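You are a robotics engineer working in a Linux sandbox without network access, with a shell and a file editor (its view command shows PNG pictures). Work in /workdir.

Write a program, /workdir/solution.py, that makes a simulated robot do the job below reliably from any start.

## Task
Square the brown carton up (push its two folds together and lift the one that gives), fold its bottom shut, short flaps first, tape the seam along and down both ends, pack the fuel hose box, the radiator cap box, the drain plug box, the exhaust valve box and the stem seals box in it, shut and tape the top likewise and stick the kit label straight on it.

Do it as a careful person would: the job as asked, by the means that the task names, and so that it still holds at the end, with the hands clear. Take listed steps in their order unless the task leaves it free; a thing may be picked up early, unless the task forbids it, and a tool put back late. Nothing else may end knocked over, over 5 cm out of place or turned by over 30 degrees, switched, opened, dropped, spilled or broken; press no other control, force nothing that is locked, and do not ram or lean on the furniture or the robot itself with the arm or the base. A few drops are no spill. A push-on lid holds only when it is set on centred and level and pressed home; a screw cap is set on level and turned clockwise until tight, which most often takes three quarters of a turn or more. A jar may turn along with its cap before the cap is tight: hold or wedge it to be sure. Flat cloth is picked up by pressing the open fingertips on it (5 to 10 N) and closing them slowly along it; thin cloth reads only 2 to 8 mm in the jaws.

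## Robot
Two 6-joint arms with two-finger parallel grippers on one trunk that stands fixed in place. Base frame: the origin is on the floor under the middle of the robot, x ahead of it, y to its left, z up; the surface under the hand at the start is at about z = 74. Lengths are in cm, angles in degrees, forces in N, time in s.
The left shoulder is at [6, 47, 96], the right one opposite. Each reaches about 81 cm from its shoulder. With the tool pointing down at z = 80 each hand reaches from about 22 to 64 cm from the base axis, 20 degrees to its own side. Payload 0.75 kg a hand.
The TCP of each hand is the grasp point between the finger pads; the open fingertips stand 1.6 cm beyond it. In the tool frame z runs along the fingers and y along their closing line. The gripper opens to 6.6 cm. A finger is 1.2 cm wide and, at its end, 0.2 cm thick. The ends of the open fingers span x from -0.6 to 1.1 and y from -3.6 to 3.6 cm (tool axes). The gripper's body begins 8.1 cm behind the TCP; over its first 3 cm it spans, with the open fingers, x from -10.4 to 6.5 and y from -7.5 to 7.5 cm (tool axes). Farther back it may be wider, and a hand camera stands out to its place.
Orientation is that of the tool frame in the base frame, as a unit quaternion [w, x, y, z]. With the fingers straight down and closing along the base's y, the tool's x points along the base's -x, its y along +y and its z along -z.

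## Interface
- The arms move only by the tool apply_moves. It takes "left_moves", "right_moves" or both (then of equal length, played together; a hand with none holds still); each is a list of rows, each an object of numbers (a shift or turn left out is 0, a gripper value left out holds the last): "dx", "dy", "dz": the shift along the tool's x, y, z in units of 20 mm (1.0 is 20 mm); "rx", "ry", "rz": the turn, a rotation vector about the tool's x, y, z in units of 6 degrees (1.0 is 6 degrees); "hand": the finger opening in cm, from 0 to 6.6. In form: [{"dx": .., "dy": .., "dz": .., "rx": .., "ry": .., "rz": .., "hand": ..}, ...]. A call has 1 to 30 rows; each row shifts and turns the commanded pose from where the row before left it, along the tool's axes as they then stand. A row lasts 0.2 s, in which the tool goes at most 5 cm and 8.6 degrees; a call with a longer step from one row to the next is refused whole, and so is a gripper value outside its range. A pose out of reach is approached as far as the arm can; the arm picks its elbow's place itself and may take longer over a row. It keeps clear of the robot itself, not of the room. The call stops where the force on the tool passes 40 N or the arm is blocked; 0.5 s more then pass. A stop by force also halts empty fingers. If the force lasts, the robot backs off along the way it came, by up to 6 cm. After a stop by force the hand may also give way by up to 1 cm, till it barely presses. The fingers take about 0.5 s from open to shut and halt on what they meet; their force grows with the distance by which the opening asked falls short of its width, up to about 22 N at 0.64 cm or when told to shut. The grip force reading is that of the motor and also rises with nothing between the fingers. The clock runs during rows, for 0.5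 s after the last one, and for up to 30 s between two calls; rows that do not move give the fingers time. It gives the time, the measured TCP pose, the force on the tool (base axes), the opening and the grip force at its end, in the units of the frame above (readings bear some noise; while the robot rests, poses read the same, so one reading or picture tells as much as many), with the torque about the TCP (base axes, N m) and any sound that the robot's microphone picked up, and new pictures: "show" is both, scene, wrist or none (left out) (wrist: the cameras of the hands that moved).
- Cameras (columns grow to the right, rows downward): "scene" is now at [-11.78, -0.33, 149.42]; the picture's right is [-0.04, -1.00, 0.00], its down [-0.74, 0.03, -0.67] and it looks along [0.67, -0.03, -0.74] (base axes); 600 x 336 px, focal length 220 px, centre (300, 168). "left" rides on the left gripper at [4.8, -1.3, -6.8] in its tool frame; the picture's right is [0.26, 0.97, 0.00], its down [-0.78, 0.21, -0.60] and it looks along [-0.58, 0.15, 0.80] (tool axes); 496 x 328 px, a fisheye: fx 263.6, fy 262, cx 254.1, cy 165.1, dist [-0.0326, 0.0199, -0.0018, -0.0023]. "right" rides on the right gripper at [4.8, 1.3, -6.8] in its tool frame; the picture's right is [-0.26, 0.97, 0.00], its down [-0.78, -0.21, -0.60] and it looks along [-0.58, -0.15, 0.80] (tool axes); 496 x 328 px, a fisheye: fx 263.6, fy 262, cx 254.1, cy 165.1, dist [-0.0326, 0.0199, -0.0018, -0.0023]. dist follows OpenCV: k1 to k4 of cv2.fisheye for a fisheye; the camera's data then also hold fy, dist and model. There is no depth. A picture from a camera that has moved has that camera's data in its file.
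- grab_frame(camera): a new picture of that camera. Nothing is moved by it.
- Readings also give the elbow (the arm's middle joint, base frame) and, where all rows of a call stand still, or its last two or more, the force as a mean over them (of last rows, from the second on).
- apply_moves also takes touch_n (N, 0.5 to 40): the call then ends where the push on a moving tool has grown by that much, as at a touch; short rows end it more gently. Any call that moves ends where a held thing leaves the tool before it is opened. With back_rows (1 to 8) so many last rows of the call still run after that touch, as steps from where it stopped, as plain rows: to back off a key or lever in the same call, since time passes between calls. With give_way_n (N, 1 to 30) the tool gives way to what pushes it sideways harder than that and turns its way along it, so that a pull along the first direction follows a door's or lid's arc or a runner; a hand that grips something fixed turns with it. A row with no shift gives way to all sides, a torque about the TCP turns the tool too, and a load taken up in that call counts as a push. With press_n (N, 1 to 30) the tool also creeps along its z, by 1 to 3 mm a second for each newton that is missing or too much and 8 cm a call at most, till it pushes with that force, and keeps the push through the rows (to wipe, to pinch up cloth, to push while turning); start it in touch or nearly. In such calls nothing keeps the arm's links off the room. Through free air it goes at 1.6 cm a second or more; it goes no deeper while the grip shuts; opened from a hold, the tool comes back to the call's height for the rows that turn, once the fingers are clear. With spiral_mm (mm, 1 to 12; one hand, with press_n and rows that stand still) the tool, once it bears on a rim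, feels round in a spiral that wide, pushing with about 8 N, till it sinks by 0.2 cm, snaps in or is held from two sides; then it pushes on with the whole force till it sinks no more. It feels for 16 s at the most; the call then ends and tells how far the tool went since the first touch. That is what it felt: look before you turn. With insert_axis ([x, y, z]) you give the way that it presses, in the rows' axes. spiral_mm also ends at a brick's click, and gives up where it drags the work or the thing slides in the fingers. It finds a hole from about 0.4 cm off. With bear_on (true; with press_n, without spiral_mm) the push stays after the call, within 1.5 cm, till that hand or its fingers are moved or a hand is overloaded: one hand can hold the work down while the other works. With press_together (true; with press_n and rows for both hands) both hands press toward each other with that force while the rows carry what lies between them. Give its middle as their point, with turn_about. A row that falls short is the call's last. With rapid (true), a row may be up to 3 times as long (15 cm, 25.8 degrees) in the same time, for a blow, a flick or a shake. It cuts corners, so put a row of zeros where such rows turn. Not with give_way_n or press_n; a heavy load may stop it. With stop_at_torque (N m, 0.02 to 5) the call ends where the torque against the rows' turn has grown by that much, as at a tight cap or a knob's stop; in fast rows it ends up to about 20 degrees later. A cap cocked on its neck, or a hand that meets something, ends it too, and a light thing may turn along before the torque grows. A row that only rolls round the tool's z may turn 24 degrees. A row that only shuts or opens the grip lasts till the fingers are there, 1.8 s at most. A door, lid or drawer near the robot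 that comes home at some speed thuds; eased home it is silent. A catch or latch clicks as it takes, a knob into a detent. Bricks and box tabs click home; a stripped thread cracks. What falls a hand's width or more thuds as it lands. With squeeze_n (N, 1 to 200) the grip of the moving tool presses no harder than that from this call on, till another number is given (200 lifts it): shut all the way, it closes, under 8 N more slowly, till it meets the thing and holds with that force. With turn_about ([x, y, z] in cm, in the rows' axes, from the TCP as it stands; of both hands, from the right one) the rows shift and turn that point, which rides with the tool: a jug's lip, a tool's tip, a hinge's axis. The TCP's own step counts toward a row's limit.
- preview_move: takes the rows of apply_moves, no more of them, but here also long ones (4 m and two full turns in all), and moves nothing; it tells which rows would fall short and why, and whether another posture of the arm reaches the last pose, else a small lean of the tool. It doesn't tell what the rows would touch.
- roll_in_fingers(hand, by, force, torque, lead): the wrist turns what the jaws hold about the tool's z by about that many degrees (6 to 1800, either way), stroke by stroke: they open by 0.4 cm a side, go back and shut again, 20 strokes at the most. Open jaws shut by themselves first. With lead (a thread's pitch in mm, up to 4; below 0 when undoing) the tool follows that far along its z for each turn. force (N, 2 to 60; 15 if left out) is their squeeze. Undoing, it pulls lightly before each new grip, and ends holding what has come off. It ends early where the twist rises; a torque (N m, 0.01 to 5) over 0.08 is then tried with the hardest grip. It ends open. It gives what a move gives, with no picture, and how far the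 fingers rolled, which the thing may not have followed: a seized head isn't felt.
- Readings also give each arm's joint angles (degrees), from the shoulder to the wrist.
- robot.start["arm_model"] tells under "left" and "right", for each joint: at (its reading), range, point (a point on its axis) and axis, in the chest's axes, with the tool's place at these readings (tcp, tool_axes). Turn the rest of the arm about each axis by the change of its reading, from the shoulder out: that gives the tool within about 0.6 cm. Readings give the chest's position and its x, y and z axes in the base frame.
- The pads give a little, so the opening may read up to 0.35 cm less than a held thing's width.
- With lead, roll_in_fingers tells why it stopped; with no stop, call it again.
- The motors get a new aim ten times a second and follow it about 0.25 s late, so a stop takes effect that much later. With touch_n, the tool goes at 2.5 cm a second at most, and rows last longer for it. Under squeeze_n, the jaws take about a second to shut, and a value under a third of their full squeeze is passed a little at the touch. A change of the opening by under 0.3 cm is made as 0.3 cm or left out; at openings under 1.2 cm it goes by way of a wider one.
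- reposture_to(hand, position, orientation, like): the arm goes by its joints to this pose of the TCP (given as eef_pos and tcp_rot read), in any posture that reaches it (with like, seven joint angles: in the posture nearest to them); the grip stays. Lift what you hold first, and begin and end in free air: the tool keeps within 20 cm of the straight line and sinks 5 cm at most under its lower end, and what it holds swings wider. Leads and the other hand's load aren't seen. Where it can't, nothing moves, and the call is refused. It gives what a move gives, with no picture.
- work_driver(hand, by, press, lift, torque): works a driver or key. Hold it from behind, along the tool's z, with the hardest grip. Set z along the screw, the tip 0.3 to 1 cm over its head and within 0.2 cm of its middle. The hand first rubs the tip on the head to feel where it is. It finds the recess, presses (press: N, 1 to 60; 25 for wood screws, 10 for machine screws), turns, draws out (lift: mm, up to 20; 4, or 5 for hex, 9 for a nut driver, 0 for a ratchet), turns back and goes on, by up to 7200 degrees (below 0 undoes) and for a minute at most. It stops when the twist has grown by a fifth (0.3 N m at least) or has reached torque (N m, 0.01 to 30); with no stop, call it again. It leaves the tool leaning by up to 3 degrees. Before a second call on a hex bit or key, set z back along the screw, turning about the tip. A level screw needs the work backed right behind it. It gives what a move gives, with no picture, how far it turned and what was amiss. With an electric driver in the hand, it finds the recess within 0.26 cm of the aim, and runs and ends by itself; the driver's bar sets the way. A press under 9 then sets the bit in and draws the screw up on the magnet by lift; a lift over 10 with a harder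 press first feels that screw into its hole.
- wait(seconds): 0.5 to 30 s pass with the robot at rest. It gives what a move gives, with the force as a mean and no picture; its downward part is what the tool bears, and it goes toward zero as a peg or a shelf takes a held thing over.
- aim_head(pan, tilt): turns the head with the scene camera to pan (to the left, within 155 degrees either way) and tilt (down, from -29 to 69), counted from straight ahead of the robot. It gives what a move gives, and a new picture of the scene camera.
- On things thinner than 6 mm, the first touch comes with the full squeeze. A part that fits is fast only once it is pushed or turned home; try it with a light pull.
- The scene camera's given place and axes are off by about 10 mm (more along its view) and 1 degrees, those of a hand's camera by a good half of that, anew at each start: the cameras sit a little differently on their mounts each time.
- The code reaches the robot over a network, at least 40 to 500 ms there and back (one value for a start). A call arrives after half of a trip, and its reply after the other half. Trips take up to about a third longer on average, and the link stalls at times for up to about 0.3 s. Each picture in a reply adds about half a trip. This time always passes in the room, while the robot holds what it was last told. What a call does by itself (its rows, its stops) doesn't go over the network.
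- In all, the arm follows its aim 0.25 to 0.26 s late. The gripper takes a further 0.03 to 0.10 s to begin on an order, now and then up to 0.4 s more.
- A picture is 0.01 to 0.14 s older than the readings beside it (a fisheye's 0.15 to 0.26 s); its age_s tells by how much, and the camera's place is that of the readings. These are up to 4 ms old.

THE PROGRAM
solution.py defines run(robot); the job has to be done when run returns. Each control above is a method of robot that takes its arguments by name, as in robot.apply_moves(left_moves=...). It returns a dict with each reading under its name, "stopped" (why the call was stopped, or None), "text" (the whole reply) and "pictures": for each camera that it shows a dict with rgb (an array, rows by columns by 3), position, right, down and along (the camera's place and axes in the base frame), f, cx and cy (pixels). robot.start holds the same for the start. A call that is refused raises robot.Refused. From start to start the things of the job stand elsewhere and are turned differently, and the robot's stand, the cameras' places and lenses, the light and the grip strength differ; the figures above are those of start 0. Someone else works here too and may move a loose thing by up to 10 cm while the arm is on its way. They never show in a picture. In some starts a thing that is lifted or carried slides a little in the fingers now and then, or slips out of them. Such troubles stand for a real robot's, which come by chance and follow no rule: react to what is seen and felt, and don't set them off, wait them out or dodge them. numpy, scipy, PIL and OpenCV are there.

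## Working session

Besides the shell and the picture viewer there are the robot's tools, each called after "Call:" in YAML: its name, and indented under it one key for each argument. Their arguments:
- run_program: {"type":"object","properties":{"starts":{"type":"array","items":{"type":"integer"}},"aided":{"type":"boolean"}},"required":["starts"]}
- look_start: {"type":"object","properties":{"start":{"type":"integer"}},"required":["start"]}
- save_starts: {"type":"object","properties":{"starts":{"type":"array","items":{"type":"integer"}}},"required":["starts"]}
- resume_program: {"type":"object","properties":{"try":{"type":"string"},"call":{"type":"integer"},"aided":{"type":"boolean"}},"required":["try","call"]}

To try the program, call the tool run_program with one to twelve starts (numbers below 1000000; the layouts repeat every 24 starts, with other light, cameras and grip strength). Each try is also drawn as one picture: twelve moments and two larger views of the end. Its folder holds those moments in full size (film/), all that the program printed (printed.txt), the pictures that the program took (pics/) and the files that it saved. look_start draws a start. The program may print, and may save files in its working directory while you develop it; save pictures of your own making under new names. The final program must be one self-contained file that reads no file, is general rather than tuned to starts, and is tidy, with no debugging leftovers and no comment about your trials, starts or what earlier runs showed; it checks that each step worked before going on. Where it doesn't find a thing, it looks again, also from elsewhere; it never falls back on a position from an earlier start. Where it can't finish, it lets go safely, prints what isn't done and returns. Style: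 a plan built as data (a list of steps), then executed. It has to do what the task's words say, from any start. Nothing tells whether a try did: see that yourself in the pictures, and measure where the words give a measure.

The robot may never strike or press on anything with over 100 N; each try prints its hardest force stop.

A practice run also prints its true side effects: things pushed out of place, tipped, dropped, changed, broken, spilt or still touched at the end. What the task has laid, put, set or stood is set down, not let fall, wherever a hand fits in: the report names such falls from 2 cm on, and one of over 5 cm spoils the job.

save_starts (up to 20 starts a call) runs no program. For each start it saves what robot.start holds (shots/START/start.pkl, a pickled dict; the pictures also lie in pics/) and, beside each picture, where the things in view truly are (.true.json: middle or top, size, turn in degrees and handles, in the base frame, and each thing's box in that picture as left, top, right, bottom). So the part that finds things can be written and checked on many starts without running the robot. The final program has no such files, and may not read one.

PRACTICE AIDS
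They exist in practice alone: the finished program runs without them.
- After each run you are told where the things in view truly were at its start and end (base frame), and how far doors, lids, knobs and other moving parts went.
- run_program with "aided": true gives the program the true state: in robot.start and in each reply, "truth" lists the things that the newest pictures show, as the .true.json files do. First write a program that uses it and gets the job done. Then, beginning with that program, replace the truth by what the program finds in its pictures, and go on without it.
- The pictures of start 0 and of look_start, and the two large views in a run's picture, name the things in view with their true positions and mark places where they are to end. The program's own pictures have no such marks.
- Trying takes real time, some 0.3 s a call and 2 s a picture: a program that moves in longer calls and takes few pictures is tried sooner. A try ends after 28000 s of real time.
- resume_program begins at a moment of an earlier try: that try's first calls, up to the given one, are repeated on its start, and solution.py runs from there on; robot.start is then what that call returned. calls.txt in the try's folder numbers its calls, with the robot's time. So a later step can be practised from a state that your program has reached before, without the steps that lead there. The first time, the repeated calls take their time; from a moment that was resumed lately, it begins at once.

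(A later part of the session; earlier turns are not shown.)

```bash
cd /workdir && sed -n 420,1021p src/steps.py
```

```text
    rig = job.rig
    first = min(job.carton.upper('short'))
    if first > 35 or max(job.carton.upper('long')) > 35:
        return
    top = deck(job.approach(lambda carton: {hand: deck(carton) @ breaking_short(hand, first, 1.8) + 5 * Z for hand in HANDS}, grip=both(4.5)))
    job.outcomes = [job.carton.folded(both(54))]
    rig.move({hand: [top @ breaking_short(hand, first, 1.8)] + [top @ breaking_short(hand, angle, 0) for angle in np.linspace(first, 100, 8)]
              for hand in HANDS}, speed=8)
    rig.move({hand: [top @ breaking_short(hand, angle, off) for angle, off in [(70, 1), (40, 3)]] for hand in HANDS})
    require(min(job.see_carton().upper('short')) > 35, 'the short flaps do not bend')


def stay_folded(carton, creased):
    return all(angle > (70 if wall in creased else 35) for wall, angle in zip(PAIRS['short'], carton.upper('short')))


def fold_short_flaps(job, creasing):
    """Folds both in; the `creasing` hands pinch theirs against the wall, so that it stays down."""
    rig = job.rig
    first = min(job.carton.upper('short'))
    if stay_folded(job.carton, creasing) or max(job.carton.upper('long')) > 35:
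        return
    start = {hand: folding_short(hand, first) + 3.5 * OUTWARD[hand, 'short'] for hand in HANDS}
    rig.move({hand: deck(job.carton) @ start[hand] + 6 * Z for hand in HANDS}, grip=both(OPEN))
    top = deck(job.approach(lambda carton: {hand: deck(carton) @ start[hand] for hand in HANDS}))
    job.outcomes = [job.carton.folded({wall: 100 if wall in creasing else 57 for wall in HANDS})]
    rig.move({hand: [top @ folding_short(hand, angle) for angle in np.linspace(first, 105, 8)] for hand in HANDS}, speed=8)
    rig.move({hand: [top @ folding_short(hand, 125), top @ tip_at([SIDE[hand] * (LENGTH / 2 - 0.7), SIDE[hand], -4.2], folding_short(hand, 125).R)]
              for hand in creasing}, speed=6)
    rig.grip(dict.fromkeys(creasing, 1.3), squeeze_n=200)
    rig.grip(dict.fromkeys(creasing, OPEN))
    rig.move({hand: [top @ folding_short(hand, angle, 2) for angle in (90, 60, 30)] + [top @ folding_short(hand, 0, 5)] for hand in HANDS})
    require(stay_folded(job.see_carton(), creasing), 'the short flaps do not stay folded')


def take_short_flaps(job):
    """Grips both upper short flaps; returns the deck."""
    rig = job.rig

    def grips(carton, back=0):
        poses = flap_grips(deck(carton), min(-8, np.mean(carton.upper('short'))), carton.pose.R[2, 2] * (90 - carton.square))
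        return {hand: pose.back(back) for hand, pose in poses.items()}
    rig.move({hand: pose + 8 * SIDE[hand] * Y for hand, pose in grips(job.carton, 6).items()}, grip=both(OPEN))
    rig.move(grips(job.approach(lambda carton: grips(carton, 6))), speed=10)
    rig.grip(both(0), squeeze_n=200)
    require(all(holds_card(rig, hand) for hand in HANDS), 'the short flaps were missed')
    return deck(job.carton)


def let_go(rig):
    rig.grip(both(OPEN))
    rig.move({hand: rig.aim[hand].back(6) for hand in HANDS})


def at_long_walls(top, depth):
    return {hand: top @ tip_at(OUTWARD[hand, 'long'] * (WIDTH / 2 + CARD - depth) - 2.5 * Z, folding_long(hand, 50).R) for hand in HANDS}


def turn_for_taping(job):
    """Brings the carton to the bench: by its short flaps, or between the hands once these are folded."""
    rig = job.rig
    there = job.bench + (deck(job.see_carton()).p[2] - TABLE) * Z
    folded = max(job.carton.upper('short') + job.carton.upper('long')) > 30
    if near(there, deck(job.carton), *((3, 9) if folded else (1.5, 4))):
        return
    if folded:
        rig.move({hand: swing(hand, rig.aim[hand], pose + 12 * Z) for hand, pose in at_long_walls(deck(job.carton), -5).items()}, grip=both(OPEN))
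        here = deck(job.approach(lambda carton: at_long_walls(deck(carton), -3)))
        hands = partial(at_long_walls, depth=rig.press(partial(at_long_walls, here), 0.5, 2, 0.6))
    else:
        here, hands = take_short_flaps(job), partial(flap_grips, angle=-12)
    job.outcomes = [job.carton.carried(there @ here.inv())]
    rig.move(through([hands(here.toward(there, share)) for share in np.linspace(0, 1, 7)]), speed=8, spin=25)
    let_go(rig)
    if folded:
        rig.move({hand: [rig.aim[hand] + 10 * Z, READY[hand]] for hand in HANDS})
    require(near(there, deck(job.see_carton()), 4, 12), 'the carton did not follow the hands')


def folding_long(hand, angle, off=0.5):
    tilt, roll, radius = (np.interp(angle, (-30, 10, 50), stages) for stages in ((46, 42, 42), (32, 24, 18), (7, 6.6, 6)))
    return tip_at(on_flap(hand, 'long', angle, radius, off) - 0.4 * SIDE[hand] * X,
                  rot(Y, 18 if hand == 'left' else -roll) @ leaning(-OUTWARD[hand, 'long'], tilt))


def astride_seam(y, z):
    return tip_at([6.5, y, z], leaning(-X, 42))


def holding_short(inside, z):
    """The left hand's lower finger lying flat on its short flap, this far in from the wall."""
    R = rot(Y, 60) @ frame(-Z, x=-Y)
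    return tip_at(vec(LENGTH / 2 - inside, -4.3, z) + R[:, 1] * OPEN / 2, R)


ROLLER = 1.4
ROLLER_AT_WALL = LENGTH / 2 + 0.2 + ROLLER
TAPE_RUNS = {'far end': (-17.4, -13), 'seam': (-11.5, 11.5), 'near end': (13.2, 17.6)}


def gun_grip(pitch):
    """The hand on the tape gun's handle; the gun's axes: origin in the roller, y to the handle, z along the roller."""
    return Pose([3.3, 18.3, 0], frame([0, -cos(pitch), -sin(pitch)], x=[0, -sin(pitch), cos(pitch)]))


def rolling(top, point, lean):
    """The gun along the seam, leaning ahead, its roller at this point in the deck's axes."""
    return top @ Pose(point, frame(Y, y=[sin(lean), 0, cos(lean)]))


def take_gun(job):
    rig = job.rig
    for _ in range(4):
        rig.move({'right': swing('right', rig.aim['right'], (job.gun @ gun_grip(55)).back(10) + 8 * Z)
                  + [(job.gun @ gun_grip(55)).back(7)]}, grip={'right': OPEN})
        seen = job.eyes.near_gun(job.gun)
        if seen and seen.gap(job.gun)[0] < 4:
            job.gun, grip = seen, seen @ gun_grip(55)
            rig.move({'right': [grip.back(5), grip]}, speed=6)
            rig.grip({'right': 0}, squeeze_n=200)
            rig.load['right'] = 1
            with suppress(Slip):
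                rig.move({'right': grip + 20 * Z}, speed=5)
            if holds_gun(rig):
                job.hold = gun_grip(46)
                return rig.move({'right': swing('right', rig.aim['right'], rolling(deck(job.carton), (-18, 0, 4), -10) @ job.hold)}, spin=25)
            rig.load['right'] = 0
        rig.move({'right': swing('right', rig.aim['right'] + 5 * Z, PARKED['right'])}, grip={'right': OPEN})
        job.see_gun()
    raise Trouble('the tape gun could not be picked up')


def sight_gun(job):
    """Sees how the gun now sits in the hand, and where the carton is."""
    require(holds_gun(job.rig), 'the tape gun slipped out of the hand')
    job.hold = job.eyes.held_gun(job.hold)
    job.carton = job.eyes.slid_carton(job.carton)
    require(near(job.hold, gun_grip(46), 2.4, 22), 'the tape gun has slid in the hand')


def carry_gun(job, *stages):
    """Moves the gun over the seam, through stages (x, z, lean) in the deck's axes."""
    job.rig.move({'right': [rolling(deck(job.carton), (x, 0, z), lean) @ job.hold for x, z, lean in stages]}, speed=7, spin=25)


def brace(job, shift):
    """Leans the left hand's hold on the carton along the seam, against the roller's push."""
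    job.rig.move({'left': job.rig.aim['left'] + shift * deck(job.carton).R[:, 0]}, speed=4)


def hold_beside_seam(job, y=-6, tilt=45):
    """Moves the left hand off the seam, to hold the carton by one flap; held upright, its pads grip the card."""
    rig, top = job.rig, deck(job.carton)
    beside = tip_at([0, y, 0], leaning(Y, tilt))
    turn = rig.aim['left'].gap(top @ beside)[1]
    if turn > 15:
        around = [top @ astride_seam(-9, 4), top @ (beside + vec(3, -5, 4))] if turn > 45 else []
        rig.move({'left': [rig.aim['left'] + 6 * Z, *around, top @ beside + 3 * Z]}, speed=10, grip={'left': 3})
        rig.press(lambda depth: {'left': top @ beside + -depth * Z}, 1, 3.5, 2.6)


def stroke(job, way, inward, lean, strain, lead=0):
    """Rolls the gun along a way in the deck's axes; every 2 cm of tape that stick are heard to rip off the roll."""
    rig, way = job.rig, np.array(way, float)
    rig.move({'right': rolling(deck(job.carton), way[0] - 2 * inward, lean) @ job.hold}, speed=5, spin=25)
    sight_gun(job)
    first, drift = deck(job.carton), lead * unit(way[0] - way[1])

    def gun(point, depth):
        top = deck(job.carton)
        return {'right': rolling(top, point - drift + inward * (depth + inward @ (top.inv() @ first.p)), lean) @ job.hold}

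    def miss(point):
        off = deck(job.carton).inv() @ sight_roller(job, point, inward) - point
        return np.clip(off - inward * (off @ inward), -1.5, 1.5)
    for _ in range(3):
        rig.move(gun(way[0], -1.2), speed=5, spin=25)
        depth = rig.press(partial(gun, way[0]), 1, 4, strain)
        require(rig.lag('right') @ first.R @ inward < -strain / 3, 'the roller does not meet the carton')
        off = miss(way[0])
        drift += off
        if abs(off @ Y) < 0.8:
            break
    for leg, (start, end) in enumerate(zip(way, way[1:])):
        if leg:
            hold_beside_seam(job, -6)
        for harder in (0, 0.3, 0.6):
            if harder:
                rig.move(gun(start, depth + harder), speed=3)
            if harder or leg:
                drift += 0.6 * miss(start)
            rig.move(gun(start, depth + harder), speed=3)
            rig.move(gun(end, depth + harder), speed=1.6)
            rips = rig.heard.count('rip')
            if rips >= round(np.linalg.norm(end - start) / 2):
                break
        require(rips, 'the tape does not stick')
    rig.move(gun(way[-1], -1.5), speed=5)


def sight_roller(job, point, inward):
    """Where the roller is that presses on the face through a point; that it touches tells its distance from the head."""
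    job.carton = job.eyes.slid_carton(job.carton)
    top = deck(job.carton)
    roller = (job.rig.pose('right') @ job.eyes.held_gun(job.hold).inv()).p
    sight, normal = roller - job.eyes.head, top.R @ inward
    return roller + sight * ((top @ point - roller) @ normal) / (sight @ normal)


def tape_far_end(job):
    if 'far end' in job.bare:
        sight_gun(job)
        carry_gun(job, (-17, 2, -15), (-16, -3, -25))
        brace(job, -1)
        stroke(job, [(-ROLLER_AT_WALL, 0, z) for z in (-4.9, -0.9)], X, -33, 1.5)
        carry_gun(job, (-14, 3, -20))
        brace(job, 1)


def tape_along_seam(job):
    if 'seam' in job.bare:
        stroke(job, [(x, 0, ROLLER) for x in (-11, -3, 3, 11)], -Z, 8, 1.4, lead=0.8 if job.carton.end == 'bottom' else 0)


def tape_near_end(job):
    if 'near end' in job.bare:
        hold_beside_seam(job)
        carry_gun(job, (14.5, 4, 15), (15, 3, 55))
        hold_beside_seam(job, -3.5, 20)
        sight_gun(job)
        brace(job, 1.5)
        stroke(job, [(ROLLER_AT_WALL, 0, z) for z in (-0.9, -4.7)], -X, 55, 1)
        brace(job, -1.5)
        carry_gun(job, (18, -3, 35), (24, 1, 20), (22, 10, 0))


def beside_carton(job):
    """The right hand holding the gun upright, clear of the carton."""
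    return rolling(deck(job.carton), (-5, 0, 8), 0) @ gun_grip(46) + -14 * Y


def tear_tape_off(job):
    rig, clear = job.rig, beside_carton(job)
    above = rig.aim['right'] + max(0, clear.p[2] - 3 - rig.aim['right'].p[2]) * Z
    rig.move({'right': [above, above + 7 * deck(job.carton).R[:, 1], clear]})
    job.hold = job.eyes.held_gun(job.hold)
    rig.move({'left': [rig.aim['left'] + 6 * Z, READY['left']]})


def lay_gun_down(job):
    rig = job.rig
    grip = job.gun_home @ Pose(job.hold.p, gun_grip(55).R)
    rig.move({'right': swing('right', rig.aim['right'], grip + 20 * Z) + [grip + 8 * Z]}, speed=12, spin=25)
    rig.lower('right', grip, 0.5)
    rig.load['right'] = 0
    rig.grip({'right': OPEN})
    rig.move({'right': [grip.back(8)] + swing('right', grip.back(10) + 8 * Z, PARKED['right'])})
    job.see_gun()
    rig.move({'right': READY['right']}, speed=22)


def is_taped(job):
    """Whether tape runs along the whole upper seam and down both ends; notes where it doesn't."""
    rig, top = job.rig, deck(job.see_carton())
    job.bare = set(TAPE_RUNS)
    if min(job.carton.upper('long')) > 70:
        rig.move({'right': swing('right', rig.aim['right'], top @ Pose([-21, 9, 6], rot(Z, -30) @ DOWN))}, rest=2)
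        shares = {'far end': job.eyes.taped('right', top, *TAPE_RUNS['far end'])}
        rig.move({'right': swing('right', rig.aim['right'], READY['right'])})
        shares |= {name: job.eyes.taped('scene', top, *TAPE_RUNS[name]) for name in ('seam', 'near end')}
        job.bare = {name for name, share in shares.items() if share < (0.8 if name == 'seam' or job.tapings < 2 else 0.5)}
    return not job.bare


def check_tape(job):
    job.tapings += 1
    require(is_taped(job), f'tape is lacking on the {" and the ".join(sorted(job.bare))}')


REST_HEIGHTS = (13.62, 8.85, 5.2)
ROLL_GRIPS = (tip_at([12.2, -5.4, -14.4], leaning(Y, 65)), tip_at([12.2, -10, -6], leaning(Y, 72)))


def quarters(carton):
    """By how many quarter turns the carton is off standing bottom up."""
    return round(1 + carton.pose.R[2, 2])


def roll_over(job, quarter):
    """Rolls the carton a quarter turn to the right by a short top flap; a finger first pushes the long one aside."""
    rig, grip = job.rig, ROLL_GRIPS[quarter]
    if quarters(job.carton) > quarter:
        return
    rig.move({'left': swing('left', rig.aim['left'], deck(job.carton) @ (grip + vec(0, -14, 14)))}, grip={'left': 4})
    here = deck(job.approach(lambda carton: {'left': deck(carton) @ (grip + vec(0, -10, 3))}))
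    if quarter == 0:
        steady = here @ tip_at([5, 6.5, 0], leaning(-Y, 30))
        rig.move({'right': [steady + 9 * Z, steady + 3 * Z]}, grip={'right': OPEN})
        rig.press(lambda depth: {'right': steady + -depth * Z}, 1, 3, 1.8)
    rig.move({'left': [here @ (grip + -5 * Y), here @ grip]}, speed=5)
    rig.grip({'left': 0}, squeeze_n=200)
    rig.move({'right': [rig.aim['right'] + 8 * Z, READY['right']]})
    require(holds_card(rig, 'left'), 'the top flap was missed')
    way = []
    for angle in range(0, 91, 10):
        pose = here.toward(job.bench + 5 * Y, angle / 90) @ Pose(R=rot(X, -angle))
        pose.p[2] = TABLE + REST_HEIGHTS[quarter] * cos(angle) + REST_HEIGHTS[quarter + 1] * sin(angle)
        way.append(pose @ Pose(DECK * Z) @ grip)
    job.outcomes = [job.carton.carried(way[-1] @ (here @ grip).inv())]
    job.outcomes[0].flaps |= {('back', 'top'): 18} | {(wall, 'bottom'): 90 for wall in WALLS}
    rig.move({'left': [pose + Z for pose in way] + way[-1:]}, speed=8, spin=25)
    rig.grip({'left': 4})
    rig.move({'left': [way[-1].back(8), way[-1].back(8) + 14 * Y]})
    job.bare, job.tapings = set(TAPE_RUNS), 0
    require(quarters(job.see_carton()) > quarter, 'the carton did not roll over')


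def spreading(hand, kind, angle, off):
    """The open jaws astride a flap, the inner finger this far off its inner face."""
    out = OUTWARD[hand, kind]
    R = rot(X, -15) @ frame(-Z, x=Y) if kind == 'short' else frame(-Z - 0.25 * out, x=X)
    return tip_at(on_flap(hand, kind, angle, 6.3, -off) + OPEN / 2 * R[:, 1] * np.sign(R[:, 1] @ out), R)


def spread_flaps(job, kind):
    rig = job.rig
    for last in (-70, -85, None):
        first = max(job.carton.upper(kind))
        if first < -17:
            return
        require(last, f'the {kind} flaps do not stay spread')
        top = deck(job.approach(lambda carton: {hand: deck(carton) @ spreading(hand, kind, first, 2.5) + 7 * Z for hand in HANDS}, grip=both(OPEN)))
        job.outcomes = [job.carton.folded(dict.fromkeys(PAIRS[kind], -29))]
        rig.move({hand: [top @ spreading(hand, kind, first, 2.5)] + [top @ spreading(hand, kind, angle, 0) for angle in np.linspace(first, last, 4)]
                  for hand in HANDS}, speed=8)
        rig.move({hand: [top @ spreading(hand, kind, -30, 2), top @ spreading(hand, kind, -10, 2) + 7 * Z, READY[hand]] for hand in HANDS})
        job.see_carton()


def pack(job, name):
    rig = job.rig
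    if name not in job.boxes:
        return
    x, floor, lean = PACKING[name]
    _, width, height = BOXES[name]
    grip = take_box(job, name)
    rig.move({'left': rig.aim['left'] + 14 * Z})
    top = deck(job.see_carton())
    place = top @ Pose([x, 1, floor + height / 2 - 9.5], rot(Z, 90 * np.sign(grip.R[0, 0])))
    at = (place.turned(top.R[:, 1], -lean) + width / 2 * sin(abs(lean)) * Z) @ grip
    over = at + (top.p[2] + 15 - at.p[2]) * Z
    rig.move({'left': swing('left', rig.aim['left'], over)})
    rig.move({'left': at + 3 * Z}, speed=10)
    rig.lower('left', at, 1)
    require(abs(rig.opening('left') - width) < 0.6, f'the {name} slipped out of the hand')
    job.taken_at = None
    rig.grip({'left': min(OPEN, width + 1)})
    rig.move({'left': [at.back(4), over]}, speed=10)
    rig.grip({'left': OPEN})
    require(job.eyes.box(name, place, True), f'the {name} is not seen in the carton')
    del job.boxes[name]
    rig.move({'left': swing('left', over, READY['left'])})


def is_packed(name, job):
    """Whether a box has left the table and shows in the carton."""
    rig, top = job.rig, deck(job.carton)
    park_left_hand(rig)
    if name in job.boxes and (name in job.missing_boxes() or outside([job.boxes[name].p], top, (LENGTH, WIDTH, 30)) < 0):
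        rig.move({'left': [READY['left'], *swing('left', READY['left'], top @ Pose([2, 4, 15], rot(Z, -90) @ DOWN))]}, rest=2)
        if job.eyes.shows_inside(name, top):
            del job.boxes[name]
        rig.move({'left': swing('left', rig.aim['left'], READY['left'])})
    return name not in job.boxes


LABEL_SPOT = Pose([0, 4.4, 0], rot(Z, 90))
WRIST_FLIP = vec(0, 0, 0, 180, 0, 180)


def label_grip(pitch):
    """The hand on the label's free end; the label's axes: origin in its middle, y away from that end."""
    return tip_at([0, -4.1, 0], rot(X, -pitch) @ rot(Z, 15) @ frame(Y, x=-X))


def take_label(job):
    rig = job.rig
    rig.move({'right': PARKED['right']}, speed=22, grip={'right': OPEN})
    job.see_label()
    above = within_reach('right', job.label @ (label_grip(20) + vec(0, -4, 12)))
    rig.anchor('right', above, wrap(joints_for('right', above) + WRIST_FLIP))
    rig.move({'right': job.label @ (label_grip(36) + vec(0, -4, 3))}, speed=6)
    label = job.eyes.near_label(job.label)
    require(label, 'the label is not seen on its feeder')
    rig.grip({'right': 3.5})
    rig.move({'right': [label @ (label_grip(36) + vec(0, back, 0.3)) for back in (-4, -0.3)]}, speed=4)
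    rig.grip({'right': 0}, squeeze_n=200)
    rig.move({'right': label @ (label_grip(15) + vec(0, 2, 14))}, speed=5)


def lay_label(job):
    rig = job.rig
    aim = spot = deck(job.see_carton()) @ LABEL_SPOT
    way = [rig.aim['right'].toward(spot @ (label_grip(25) + 11 * Z), share) for share in np.linspace(0, 1, 7)]
    rig.move({'right': way})
    for _ in range(3):
        rig.move({'right': aim @ (label_grip(25) + 3.5 * Z)}, speed=4)
        seen = job.eyes.laid_label(spot @ Pose(1.8 * Z, rot(X, -17)))
        require(seen, 'the label is not in the hand')
        if near(level(seen), level(spot), 1.2, 3):
            break
        aim = level(spot) @ level(seen).inv() @ aim
        rig.move({'right': aim @ (label_grip(25) + 7 * Z)}, speed=6)
    rig.move({'right': aim @ (label_grip(25) + 3.5 * Z)}, speed=4)
    finger = tip_at(spot @ (3 * Y), deck(job.carton).R @ leaning(Y, 40))
    rig.move({'left': [finger + vec(0, 8, 10), finger + 4 * Z]}, grip={'left': 2.5})
    rig.press(lambda depth: {'left': finger + -depth * Z}, 1, 3, 1.2)
    rig.grip({'right': 1.5})
    rig.move({'right': rig.aim['right'] + -4 * spot.R[:, 1]}, speed=3)
    rig.move({'left': [finger + 6 * Z, READY['left']]})
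    rig.move({'right': way[::-1]})
    rig.anchor('right', READY['right'])


def see_laid_label(job):
    """The label on the carton, and where it should be."""
    spot = deck(job.see_carton()) @ LABEL_SPOT
    return job.search('the label', lambda: job.eyes.laid_label(spot)), spot


def press_label(job):
    rig = job.rig
    label, _ = see_laid_label(job)
    for y in (0, -3.8, 3.8):
        at = tip_at(label @ (y * Y), deck(job.carton).R @ frame(-Z, x=X))
        rig.move({'right': at + 3 * Z}, grip={'right': 3.5})
        rig.press(lambda depth: {'right': at + -depth * Z}, 1, 3, 1.2)
        rig.move({'right': at + 3 * Z})
    rig.move({'right': [rig.aim['right'] + 5 * Z, READY['right']]})
    require(Pose.gap(*see_laid_label(job))[1] < 6, 'the label is askew')


def park_left_hand(rig):
    above = rig.aim['left'] + max(0, 90 - rig.aim['left'].p[2]) * Z
    rig.move({'left': [above] + swing('left', above, PARKED['left'])}, speed=22, grip={'left': OPEN})


def look_for_boxes(job):
    park_left_hand(job.rig)
    job.see_boxes()


def on_flat(ground, height):
    return {hand: ground @ tip_at([0, 14 * s, height + 1.35 - 0.15 * s], leaning(-s * Y, 18)) for hand, s in SIDE.items()}


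def at_folds(ground, tilt, angle, push, under=0):
    """The left hand stopping one fold of the flat carton, the right one astride the other, raised to this angle."""
    lean, height = (np.interp(angle, (20, 55, 88), stages) for stages in ((10, 25, 49), (0.15, 0.8, 1.8)))
    tilt, deep, aside = (np.interp(angle, (0, 10, 45, 98), stages) for stages in ((tilt, tilt, 45, 45), (0, 1.5, 2, 1.8), (1.75, 1.75, 1.5, -0.3)))
    fold = vec(0, push - 3.5 - WIDTH * cos(angle), WIDTH * sin(angle) + 0.45)
    across, _, along = leaning(Y, tilt, camera=1).T
    return {'left': ground @ tip_at([0, 21.6, height], leaning(-Y, lean)),
            'right': ground @ tip_at(fold + deep * along + aside * across, frame(along, x=-X))}


def on_back_flap(swivel, hinge, rise, pitch):
    return hinge @ Pose(6.8 * vec(-cos(rise), 0, sin(rise)), frame(rot(Y, pitch) @ rot(Z, swivel) @ X, x=Y))


def back_hinge(carton):
    return Pose(carton.pose @ carton.flap('back', 'bottom')[0], footing(carton).R) @ Pose([0, 4.5, -0.2])


def holds_card(rig, hand):
    return 0.1 < rig.opening(hand) < 0.8


def push_long_flaps(job, hands, x):
    rig = job.rig
    first = min(job.carton.upper('long'))
    top = deck(job.carton) @ Pose(x * X)
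    start = {hand: folding_long(hand, first, 4.5) for hand in hands}
    corner = {hand: top @ (start[hand] + (19 * SIDE[hand] - x) * X) for hand in hands}
    rig.move({hand: [corner[hand], top @ start[hand]] for hand in hands}, grip=dict.fromkeys(hands, 3))
    job.outcomes = [job.carton.folded({job.carton.long_wall(hand): 90 for hand in hands})]
    rig.move({hand: [top @ folding_long(hand, angle) for angle in np.linspace(first, 90, 8)] for hand in hands}, speed=8)
    rig.press(lambda depth: {hand: top @ folding_long(hand, 90, -depth) for hand in hands}, 1, 3, 2)
    job.see_carton()


def fold_long_top_flaps(job):
    """The boxes leave no room to crease the left short flap, so it is held till the first long flap covers it."""
    rig, top = job.rig, deck(job.carton)
    if max(job.carton.upper('long')) > 35:
        return push_long_flaps(job, HANDS, 2.5)
    rig.move({'left': [top @ holding_short(*at) for at in [(-1, 8), (4, 6), (4.5, 0.5), (4.5, -2.2)]]}, speed=8)
    job.carton = job.carton.folded({'left': 92})
    push_long_flaps(job, ['right'], 2.5)
    rig.move({'left': [top @ holding_short(*at) for at in [(4.5, 2), (-6, 4)]]})
    push_long_flaps(job, ['left'], 2.5)


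def hold_seam(job):
    rig, top = job.rig, deck(job.carton)
    rig.move({'left': [top @ folding_long('left', angle, 2) for angle in (90, 65, 40)] + [top @ astride_seam(-2.5, 8)]}, grip={'left': OPEN})
    rig.move({'left': [top @ astride_seam(*at) for at in [(-1.8, 4.5), (-0.4, 2.5), (0, 0.5)]]}, speed=6)
    rig.press(lambda depth: {'left': top @ astride_seam(0, -depth)}, 1, 3, 2.4)
    rig.move({'right': [rig.aim['right'] + vec(0, -12, 10), READY['right']]})
    require(min(job.see_carton().upper('long')) > 70, 'the long flaps are not held shut')


def holds_gun(rig):
    return 1.6 < rig.opening('right') < 3.2


def back_off(rig, hand):
    rig.grip({hand: min(OPEN, rig.opening(hand) + 2)})
    back = rig.aim[hand].back(5)
    rig.escape(hand, back + np.clip(102 - back.p[2], 0, 10) * Z)


def withdraw(job):
    """After a trouble: puts down what the hands hold, takes them clear and looks at the carton anew."""
    rig = job.rig
    rig.rebase()
    if rig.load['right'] and holds_gun(rig):
        away = unit((rig.aim['right'].p - job.carton.pose.p) * (1, 1, 0))
        rig.escape('right', rig.aim['right'] + (1.5 * away + 2 * Z))
        rig.escape('right', rig.aim['right'] + vec(-3, -3, 10))
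        back_off(rig, 'left')
        rig.unwind('left', READY['left'])
        rig.unwind('right', beside_carton(job))
        lay_gun_down(job)
    if job.taken_at and 1.5 < rig.opening('left') < 6:
        rig.move({'left': rig.aim['left'] + max(0, 98 - rig.aim['left'].p[2]) * Z}, speed=8)
        set_box_down(job, job.taken_at)
    rig.load['right'], job.taken_at = 0, None
    for hand in HANDS:
        back_off(rig, hand)
    for hand in HANDS:
        rig.unwind(hand, READY[hand])
    if job.carton:
        if max(job.carton.upper('long')) > 70:
            job.outcomes.append(job.carton.folded(dict(zip(PAIRS['long'], np.minimum(job.carton.upper('long'), 53)))))
        elif job.carton.stands and job.carton.end == 'bottom':
            job.outcomes += [Carton(job.carton.pose, square) for square in (90, 55)]
        job.see_carton()


def give_up(job):
    """Sets down what a hand may still hold, right where it is, and takes the hands clear."""
    rig = job.rig
    for hand in HANDS:
        with suppress(Trouble, rig.robot.Refused):
            at = rig.aim[hand]
            if 1.5 < rig.opening(hand) < 6 and (rig.load[hand] or hand == 'left' and job.taken_at):
                rig.press(lambda depth: {hand: at + -depth * Z}, 1, at.p[2] - TABLE - TIP, 1)
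        with suppress(Trouble, rig.robot.Refused):
            rig.grip({hand: OPEN})
            rig.load[hand] = 0
            back_off(rig, hand)


Part = namedtuple('Part', 'name steps done', defaults=[None])
TAPING = [(hold_seam,), (take_gun,), (tape_far_end,), (tape_along_seam,), (tape_near_end,), (tear_tape_off,), (lay_gun_down,), (check_tape,)]
PLAN = [Part('look over the table', [(survey,)]),
        Part('make room for the carton', [(make_room,)]),
        Part('square the carton up', [(slide_flat,), (break_open,), (stand_up,), (true_up,)]),
        Part('shut and tape its bottom', [(turn_for_taping,), (true_up,), (break_short_creases,), (fold_short_flaps, HANDS), (push_long_flaps, HANDS, 0), *TAPING], is_taped),
        Part('turn it over', [(roll_over, 0), (roll_over, 1), (spread_flaps, 'long'), (spread_flaps, 'short')]),
        *[Part(f'pack the {name}', [(pack, name)], partial(is_packed, name)) for name in PACKING],
        Part('shut and tape its top', [(turn_for_taping,), (fold_short_flaps, ['right']), (fold_long_top_flaps,), *TAPING], is_taped),
        Part('lay the label on it', [(take_label,), (lay_label,)]),
        Part('press the label on', [(press_label,)])]
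ATTEMPTS = 6


def carry_out(job, part):
    """Runs the steps of one part of the plan, from the first again after a trouble; tells whether it got done."""
    for attempt in range(ATTEMPTS + 1):
        try:
            if attempt:
                withdraw(job)
                if part.done and part.done(job):
                    return True
            if attempt < ATTEMPTS:
                for action, *args in part.steps:
                    action(job, *args)
                return True
        except Exception as trouble:
            print(f'Trouble trying to {part.name}: {trouble}.')
    return False


def run(robot):
    job = Job(robot)
    for number, part in enumerate(PLAN):
        if not carry_out(job, part):
            give_up(job)
            return print(f'Not done: {"; ".join(part.name for part in PLAN[number:])}.')
    print('The job is done.')
```

Call:
resume_program:
  try: "126_start2021"
  call: 139
  aided: true

```text
start 2021: the program ran to its end; ended at 346 s after 48 calls; force stops 0; side effects: none; picture: runs/129_start2021/film.png
truly, at the start (base frame, cm): brown carton middle [38.5, 8.5, 74.2], turned -90.0 degrees; fuel hose box middle [31.5, 28.2, 76.0], turned 21.0 degrees; brown carton inside top [34.0, 8.5, 82.8], turned -90.0 degrees; radiator cap box middle [42.8, 32.2, 76.0], turned 180.0 degrees; drain plug box middle [57.0, 28.3, 75.3], turned -42.0 degrees; exhaust valve box middle [46.1, 44.4, 75.4], turned -96.0 degrees; stem seals box middle [26.6, 38.4, 75.1], turned 62.0 degrees; kit label middle [53.5, -40.5, 81.5], turned -90.0 degrees; brown carton back bottom flap middle [29.1, -8.5, 75.2], turned to 0.0 degrees (shut 90.0, open 0.0); brown carton front bottom flap middle [29.1, 8.5, 74.2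], turned to 0.0 degrees (shut 90.0, open 0.0); brown carton back wall middle [38.5, -8.5, 75.2], turned to 178.0 degrees (shut 90.0, open 0.0); brown carton left bottom flap middle [29.5, 12.0, 74.9], turned to 0.0 degrees (shut 90.0, open 0.0); brown carton left wall middle [38.5, 12.0, 74.9], turned to 2.0 degrees (shut 90.0, open 0.0); brown carton back top flap middle [47.9, -8.5, 75.2], turned to 0.0 degrees (shut 90.0, open 0.0); brown carton front top flap middle [47.9, 8.5, 74.2], turned to 0.0 degrees (shut 90.0, open 0.0); brown carton left top flap middle [47.5, 12.0, 74.9], turned to 0.0 degrees (shut 90.0, open 0.0)
truly, at the end (base frame, cm): brown carton middle [45.2, 18.1, 74.2], turned -88.0 degrees; fuel hose box middle [52.8, 65.1, 76.0], turned 2.0 degrees; brown carton inside top [40.7, 18.0, 82.8], turned -88.0 degrees; radiator cap box middle [40.9, 64.8, 76.0], turned -179.0 degrees; drain plug box middle [29.0, 66.6, 75.3], turned 1.0 degrees; exhaust valve box middle [46.1, 44.4, 75.4], turned -96.0 degrees; stem seals box middle [26.6, 38.4, 75.1], turned 62.0 degrees; kit label middle [53.5, -40.5, 81.5], turned -90.0 degrees; red tape gun middle [30.0, -39.7, 76.9], turned 90.0 degrees; brown carton left bottom flap middle [36.1, 21.9, 77.6], turned to 0.0 degrees (shut 90.0, open 0.0); brown carton left wall middle [45.1, 22.2, 77.6], turned to 20.8 degrees (shut 90.0, open 0.0); brown carton front bottom flap middle [35.8, 17.8, 74.2], turned to 0.2 degrees (shut 90.0, open 0.0); brown carton left top flap middle [54.0, 22.5, 77.6], turned to 0.0 degrees (shut 90.0, open 0.0); label feeder middle [56.1, -40.5, 77.7], turned -90.0 degrees; brown carton back bottom flap middle [36.3, 1.9, 80.6], turned to 0.0 degrees (shut 90.0, open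 0.0); brown carton right bottom flap middle [36.8, -2.2, 77.2], turned to -0.0 degrees (shut 90.0, open 0.0)
truly, parts that move: brown carton back bottom flap turns from 90 (shut) to 0 (open) degrees: 0 at the start, 0 to 0 on the way, 0 at the end; brown carton front bottom flap turns from 90 (shut) to 0 (open) degrees: 0 at the start, 0 to 0.2 on the way, 0.2 at the end; brown carton back wall turns from 90 (shut) to 0 (open) degrees: 178 at the start, 83.3 to 178 on the way, 159.2 at the end; brown carton left bottom flap turns from 90 (shut) to 0 (open) degrees: 0 at the start, 0 to 0 on the way, 0 at the end; brown carton left wall turns from 90 (shut) to 0 (open) degrees: 2 at the start, 2 to 96.7 on the way, 20.8 at the end; brown carton back top flap turns from 90 (shut) to 0 (open) degrees: 0 at the start, 0 to 0 on the way, 0 at the end; brown carton front top flap turns from 90 (shut) to 0 (open) degrees: 0 at the start, 0 to 0 on the way, 0 at the end; brown carton left top flap turns from 90 (shut) to 0 (open) degrees: 0 at the start, 0 to 0 on the way, 0 at the end
```

```bash
cd /workdir && ./lg.sh 129_start2021 resumed 40; cat lg.sh; diff /tmp/steps_128.py src/steps.py
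```

```text
resumed 0.0719999999999753 (139, 2) ../126_start2021/state3.pkl
 T: p [45.4 8.7 76.7] yaw 92 tilt 90 sq 16 B[] T[]
#142 l[-0.2 0. 0.1] r[-0.1 0. 0.1] sq 16 fold [-11.5 78.8] tip [-13.1 84.5] yaw 92 tipped 0
 T: p [45.4 8.7 76.7] yaw 92 tilt 90 sq 16 B[] T[]
#145 l[0.1 0.1 0.2] r[0.1 -0.2 0.2] sq 16 fold [-11.5 78.8] tip [-11.9 78.4] yaw 92 tipped 0
#147 l[0.1 0.1 0.2] r[0. -0.3 0.1] sq 16 fold [-11.3 78.8] tip [-9.7 78.3] yaw 92 tipped 0
#149 l[0.1 0.1 0.2] r[0.5 -1. 0. ] sq 16 fold [-10.1 79. ] tip [-8.2 78.3] yaw 92 tipped -0
#151 l[0.1 0.2 0.2] r[0.6 -1. -0. ] sq 16 fold [-10.1 79. ] tip [-8.2 78.2] yaw 92 tipped -0
#153 l[0.1 0.2 0.2] r[0.6 -1. -0. ] sq 16 fold [-10.1 79. ] tip [-8.2 78.2] yaw 92 tipped -0
#155 l[0.1 0.2 0.2] r[0.5 -0.6 0.3] sq 20 fold [-9.7 80.5] tip [-7.9 79.8] yaw 92 tipped -1
#157 l[0.1 0.1 0. ] r[0. -0.3 -0.2] sq 30 fold [-8.6 82.8] tip [-6.9 82.5] yaw 92 tipped -0
#159 l[0.2 -0. 0.1] r[-0. -0.1 -0.3] sq 44 fold [-6.2 86.4] tip [-4.5 85.9] yaw 91 tipped -0
#161 l[0.2 0.1 -0. ] r[0.2 -0.2 0. ] sq 58 fold [-3. 89.4] tip [-1.6 88.5] yaw 91 tipped -1
 T: p [45.4 13.6 82.1] yaw 91 tilt 92 sq 58 B[] T[]
#164 l[0.1 0.2 -0. ] r[0.3 -0.2 -0. ] sq 72 fold [0.9 90.8] tip [1.8 89.8] yaw 93 tipped -1
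#166 l[0.2 0.3 -0. ] r[0.3 -0.3 0.1] sq 86 fold [4.8 91.3] tip [5.1 90.3] yaw 93 tipped 0
#168 l[0.2 0.4 -0.1] r[0.4 -0.3 0.4] sq 97 fold [7.8 91.2] tip [7.8 90.2] yaw 93 tipped 0
#170 l[0. 0. -0.1] r[0.1 -0.1 -0.1] sq 79 fold [2.6 91. ] tip [3.3 90.1] yaw 92 tipped -0
#172 l[-0.1 0. -0. ] r[-0.1 -0. -0.2] sq 61 fold [-1.7 90.1] tip [-0.5 89.3] yaw 92 tipped -2
#174 l[-0. -0. 0.2] r[0. 0.1 -0.4] sq 50 fold [-4.9 87.3] tip [-3.9 87.4] yaw 92 tipped -0
#176 l[0.1 -0.1 0.4] r[-0.1 0.3 -0.2] sq 37 fold [-7.6 84.5] tip [-6.8 84.9] yaw 92 tipped -0
#178 l[0.3 -0.1 0.7] r[-0.3 0.2 0.1] sq 28 fold [-9.1 82.2] tip [-9.4 81.5] yaw 91 tipped -0
#180 l[0.4 -0.1 0.8] r[-0.3 0.1 0.1] sq 23 fold [-9.7 80.7] tip [-10. 80.1] yaw 91 tipped 0
#182 l[0.4 -0.2 0.8] r[-0.2 0.1 -0.1] sq 21 fold [-9.9 80.2] tip [-12.1 80. ] yaw 91 tipped 0
#184 l[-0.1 0.1 -0.2] r[-0.1 0.3 -0.1] sq 21 fold [-9.9 80.2] tip [-12.9 88.9] yaw 92 tipped 0
#186 l[-0. 0. -0.2] r[0.1 0.2 -0. ] sq 21 fold [-9.9 80.2] tip [-31.8 100.4] yaw 92 tipped 0
 T: p [45.4 10.1 77.4] yaw 92 tilt 90 sq 21 B[] T[]
@187 t345 2 break_open
DONE
END call 187
#!/bin/bash
# lg.sh RUN FROM [N]: the log from the first line matching FROM
sed -n "/$2/,\$p" /workdir/runs/$1/printed.txt | cut -c1-${W:-190} | sed 's/ *$//; s/  */ /g; s/\[ /[/g; s/; the comm.*//; s/a move was stopped.*//' | uniq | head -${3:-25}
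877c877
<     """The left hand stopping one fold of the flat carton, the right one pushing the other, raised to this angle."""
---
>     """The left hand stopping one fold of the flat carton, the right one astride the other, raised to this angle."""
879,880c879,881
<     rise = WIDTH * sin(angle) + np.interp(angle, (0, 30, 60, 80), (0.45, 0.3, -0.7, -1.2))
<     fold = vec(0, push - 3.5 - WIDTH * cos(angle), max(0.45, rise - under))
---
>     tilt, deep, aside = (np.interp(angle, (0, 10, 45, 98), stages) for stages in ((tilt, tilt, 45, 45), (0, 1.5, 2, 1.8), (1.75, 1.75, 1.5, -0.3)))
>     fold = vec(0, push - 3.5 - WIDTH * cos(angle), WIDTH * sin(angle) + 0.45)
>     across, _, along = leaning(Y, tilt, camera=1).T
882c883
<             'right': ground @ tip_at(fold, leaning(Y, np.interp(angle, (60, 95), (tilt, 48))))}
---
>             'right': ground @ tip_at(fold + deep * along + aside * across, frame(along, x=-X))}
```

Call:
resume_program:
  try: "126_start2021"
  call: 91
  aided: true

```text
start 2021: the program ran to its end; ended at 262 s after 60 calls; force stops 0; side effects: kit carton right is still touched; kit carton left is still touched; picture: runs/130_start2021/film.png
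truly, at the start (base frame, cm): brown carton middle [38.5, 8.5, 74.2], turned -90.0 degrees; fuel hose box middle [31.5, 28.2, 76.0], turned 21.0 degrees; brown carton inside top [34.0, 8.5, 82.8], turned -90.0 degrees; radiator cap box middle [42.8, 32.2, 76.0], turned 180.0 degrees; drain plug box middle [57.0, 28.3, 75.3], turned -42.0 degrees; exhaust valve box middle [46.1, 44.4, 75.4], turned -96.0 degrees; stem seals box middle [26.6, 38.4, 75.1], turned 62.0 degrees; kit label middle [53.5, -40.5, 81.5], turned -90.0 degrees; brown carton back bottom flap middle [29.1, -8.5, 75.2], turned to 0.0 degrees (shut 90.0, open 0.0); brown carton front bottom flap middle [29.1, 8.5, 74.2], turned to 0.0 degrees (shut 90.0, open 0.0); brown carton back wall middle [38.5, -8.5, 75.2], turned to 178.0 degrees (shut 90.0, open 0.0); brown carton left bottom flap middle [29.5, 12.0, 74.9], turned to 0.0 degrees (shut 90.0, open 0.0); brown carton left wall middle [38.5, 12.0, 74.9], turned to 2.0 degrees (shut 90.0, open 0.0); brown carton back top flap middle [47.9, -8.5, 75.2], turned to 0.0 degrees (shut 90.0, open 0.0); brown carton front top flap middle [47.9, 8.5, 74.2], turned to 0.0 degrees (shut 90.0, open 0.0); brown carton left top flap middle [47.5, 12.0, 74.9], turned to 0.0 degrees (shut 90.0, open 0.0)
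truly, at the end (base frame, cm): brown carton middle [46.2, 16.3, 74.7], turned -87.0 degrees; fuel hose box middle [52.8, 65.1, 76.0], turned 2.0 degrees; brown carton inside top [41.8, 15.7, 83.3], turned -87.0 degrees; radiator cap box middle [40.9, 64.8, 76.0], turned -179.0 degrees; drain plug box middle [29.0, 66.6, 75.3], turned 1.0 degrees; exhaust valve box middle [46.1, 44.4, 75.4], turned -96.0 degrees; stem seals box middle [26.6, 38.4, 75.1], turned 62.0 degrees; kit label middle [53.5, -40.5, 81.5], turned -90.0 degrees; brown carton left wall middle [45.8, 23.8, 82.6], turned to 59.4 degrees (shut 90.0, open 0.0); brown carton right wall middle [47.2, -0.4, 81.4], turned to 59.4 degrees (shut 90.0, open 0.0); brown carton left top flap middle [54.7, 24.4, 82.6], turned to 0.0 degrees (shut 90.0, open 0.0); brown carton back wall middle [46.7, 7.1, 89.3], turned to 120.6 degrees (shut 90.0, open 0.0); brown carton left bottom flap middle [36.8, 23.3, 82.6], turned to 0.0 degrees (shut 90.0, open 0.0); brown carton right top flap middle [56.2, 0.1, 81.4], turned to -0.0 degrees (shut 90.0, open 0.0); brown carton right bottom flap middle [38.2, -0.9, 81.4], turned to 0.0 degrees (shut 90.0, open 0.0); brown carton back top flap middle [56.1, 7.7, 89.3], turned to 0.3 degrees (shut 90.0, open 0.0)
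truly, parts that move: brown carton back bottom flap turns from 90 (shut) to 0 (open) degrees: 0 at the start, 0 to 0.3 on the way, 0.3 at the end; brown carton front bottom flap turns from 90 (shut) to 0 (open) degrees: 0 at the start, 0 to 0.7 on the way, 0.7 at the end; brown carton back wall turns from 90 (shut) to 0 (open) degrees: 178 at the start, 120.6 to 178 on the way, 120.6 at the end; brown carton left bottom flap turns from 90 (shut) to 0 (open) degrees: 0 at the start, 0 to 0 on the way, 0 at the end; brown carton left wall turns from 90 (shut) to 0 (open) degrees: 2 at the start, 2 to 59.4 on the way, 59.4 at the end; brown carton back top flap turns from 90 (shut) to 0 (open) degrees: 0 at the start, 0 to 0.3 on the way, 0.3 at the end; brown carton front top flap turns from 90 (shut) to 0 (open) degrees: 0 at the start, 0 to 0 on the way, 0 at the end; brown carton left top flap turns from 90 (shut) to 0 (open) degrees: 0 at the start, 0 to 0 on the way, 0 at the end
```

```bash
cd /workdir && ./lg.sh 130_start2021 resumed 45
```

```text
resumed 0.1619999999999947 (91, 3) ../126_start2021/state3.pkl
 T: p [46.4 4.6 74.7] yaw 91 tilt 90 sq 2 B[] T[]
#94 l[0.1 0. 0.2] r[0.2 0.1 -0.1] sq 2 fold [-15.9 74.9] tip [-17.3 84.3] yaw 91 tipped -0
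 T: p [46.4 4.6 74.7] yaw 91 tilt 90 sq 2 B[] T[]
#97 l[0.1 0.2 0.2] r[-0.1 -0.2 -0.1] sq 2 fold [-15.9 74.9] tip [-17.5 75.4] yaw 91 tipped -0
#99 l[0.1 0.2 0.2] r[-0.1 -0.1 -0. ] sq 2 fold [-15.8 74.9] tip [-15.2 75.4] yaw 91 tipped -0
#101 l[0.3 0.6 0.2] r[0.4 -0.8 -0.3] sq 2 fold [-14.5 74.9] tip [-13.6 75.1] yaw 92 tipped -0
#103 l[0.5 0.9 0.2] r[0.8 -1.4 -0.4] sq 2 fold [-14.1 74.9] tip [-13.1 75. ] yaw 92 tipped -0
#105 l[0.6 1.1 0.1] r[0.8 -1.7 -0.9] sq 2 fold [-13.9 75.3] tip [-12.9 75.4] yaw 92 tipped -1
#107 l[0.6 1.2 0.2] r[0.5 -1.3 -0.7] sq 2 fold [-13.8 77.3] tip [-11.9 76.5] yaw 92 tipped -3
#109 l[0.5 1.1 0.2] r[0.6 -0.7 -0.1] sq 2 fold [-13.5 80.7] tip [-11.1 79.4] yaw 92 tipped -8
#111 l[0.2 0.4 0.1] r[0.3 -0.3 -0.1] sq 2 fold [-13.4 84.5] tip [-10. 82.5] yaw 92 tipped -14
#113 l[0.1 0.2 -0.1] r[0. -0.2 -0.4] sq 2 fold [-12.5 88.4] tip [-7.7 85.7] yaw 92 tipped -19
#115 l[0.2 0.1 0.2] r[0.2 -0.1 0.2] sq 2 fold [-10.2 92.1] tip [-4.7 88.7] yaw 92 tipped -24
 T: p [46.2 8.3 83.3] yaw 92 tilt 90 sq 2 B[] T[] EYE [7.2 0.3 -8.7 32.3 -0. 0. 0. 0.7 0.4] -1.58
#118 l[0.4 -0. 0.6] r[0.1 -0. -0.2] sq 2 fold [-12.8 85.8] tip [-10.2 84.9] yaw 92 tipped -15
#120 l[0.4 -0.1 0.9] r[-0. 0.1 0.1] sq 2 fold [-14.1 79.8] tip [-13.1 80.1] yaw 92 tipped -7
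#122 l[0.4 -0.2 0.8] r[0.1 -0.1 0. ] sq 2 fold [-14.5 74.8] tip [-14.8 76.4] yaw 92 tipped -0
#124 l[0.4 -0.2 0.8] r[0.1 0. -0.3] sq 2 fold [-14.5 74.8] tip [-17.8 76.1] yaw 92 tipped -0
#126 l[0.2 -0.1 -0.1] r[0. 0. -0.3] sq 2 fold [-14.5 74.8] tip [-18.8 85. ] yaw 92 tipped 0
#128 l[0.2 -0.2 0. ] r[0.2 -0.1 0. ] sq 2 fold [-14.5 74.8] tip [-32.1 100.4] yaw 92 tipped 0
 T: p [46.4 6. 74.7] yaw 92 tilt 90 sq 2 B[] T[]
#131 l[0.1 0.1 0.1] r[-0.1 -0. 0.2] sq 2 fold [-14.5 74.8] tip [-15.8 84.7] yaw 92 tipped 0
 T: p [46.4 6. 74.7] yaw 92 tilt 90 sq 2 B[] T[]
#134 l[0.1 0.1 0.2] r[-0.1 0. 0.2] sq 2 fold [-14.5 74.8] tip [-15.8 75.8] yaw 92 tipped 0
#136 l[0.1 0.1 0.2] r[-0. -0.2 0.1] sq 2 fold [-14.1 74.8] tip [-13.5 75.6] yaw 92 tipped 0
#138 l[0.3 0.5 0.2] r[0.7 -1.3 -0.2] sq 2 fold [-13.1 74.7] tip [-12.4 75.4] yaw 93 tipped 0
#140 l[0.3 0.5 0.2] r[0.6 -1.7 -0.9] sq 2 fold [-13. 74.7] tip [-12.3 75.4] yaw 93 tipped 1
#142 l[0.5 1. 0.2] r[0.7 -1.8 -0.9] sq 2 fold [-12.5 75.4] tip [-11.8 76.3] yaw 93 tipped -1
#144 l[0.6 1.2 0.2] r[0.9 -1.7 -0.7] sq 2 fold [-12.2 77.9] tip [-11.5 78.7] yaw 93 tipped -4
#146 l[0.6 1.4 0. ] r[0.9 -1.8 -0.7] sq 2 fold [-11.5 81.1] tip [-11. 82.] yaw 93 tipped -9
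#148 l[0.9 2.2 -0.1] r[1.9 -2.5 -0. ] sq 2 fold [-9.8 85.1] tip [-9.4 86.1] yaw 95 tipped -14
#150 l[0.7 0.9 0.3] r[0.9 -0.7 1.2] sq 59 fold [-5. 88.5] tip [-4.6 89.7] yaw 93 tipped 2
 T: p [46.5 11.7 82. ] yaw 93 tilt 90 sq 59 B[] T[]
CRASH Traceback (most recent call last):
 File "solution.py", line 1978, in run
 try: action(job, *args); spy.step += 1; mark(job, name)
 ~~~~~~^^^^^^^^^^^^
 File "solution.py", line 1214, in break_open
 if job.see_carton().square > 30:
 ~~~~~~~~~~~~~~^^
 File "solution.py", line 2091, in see
 if job.rig.robot.n > getattr(job, 'n0', 999) + 50: raise SystemError
 ^^^^^^^^^^^^^^^^^
SystemError
```

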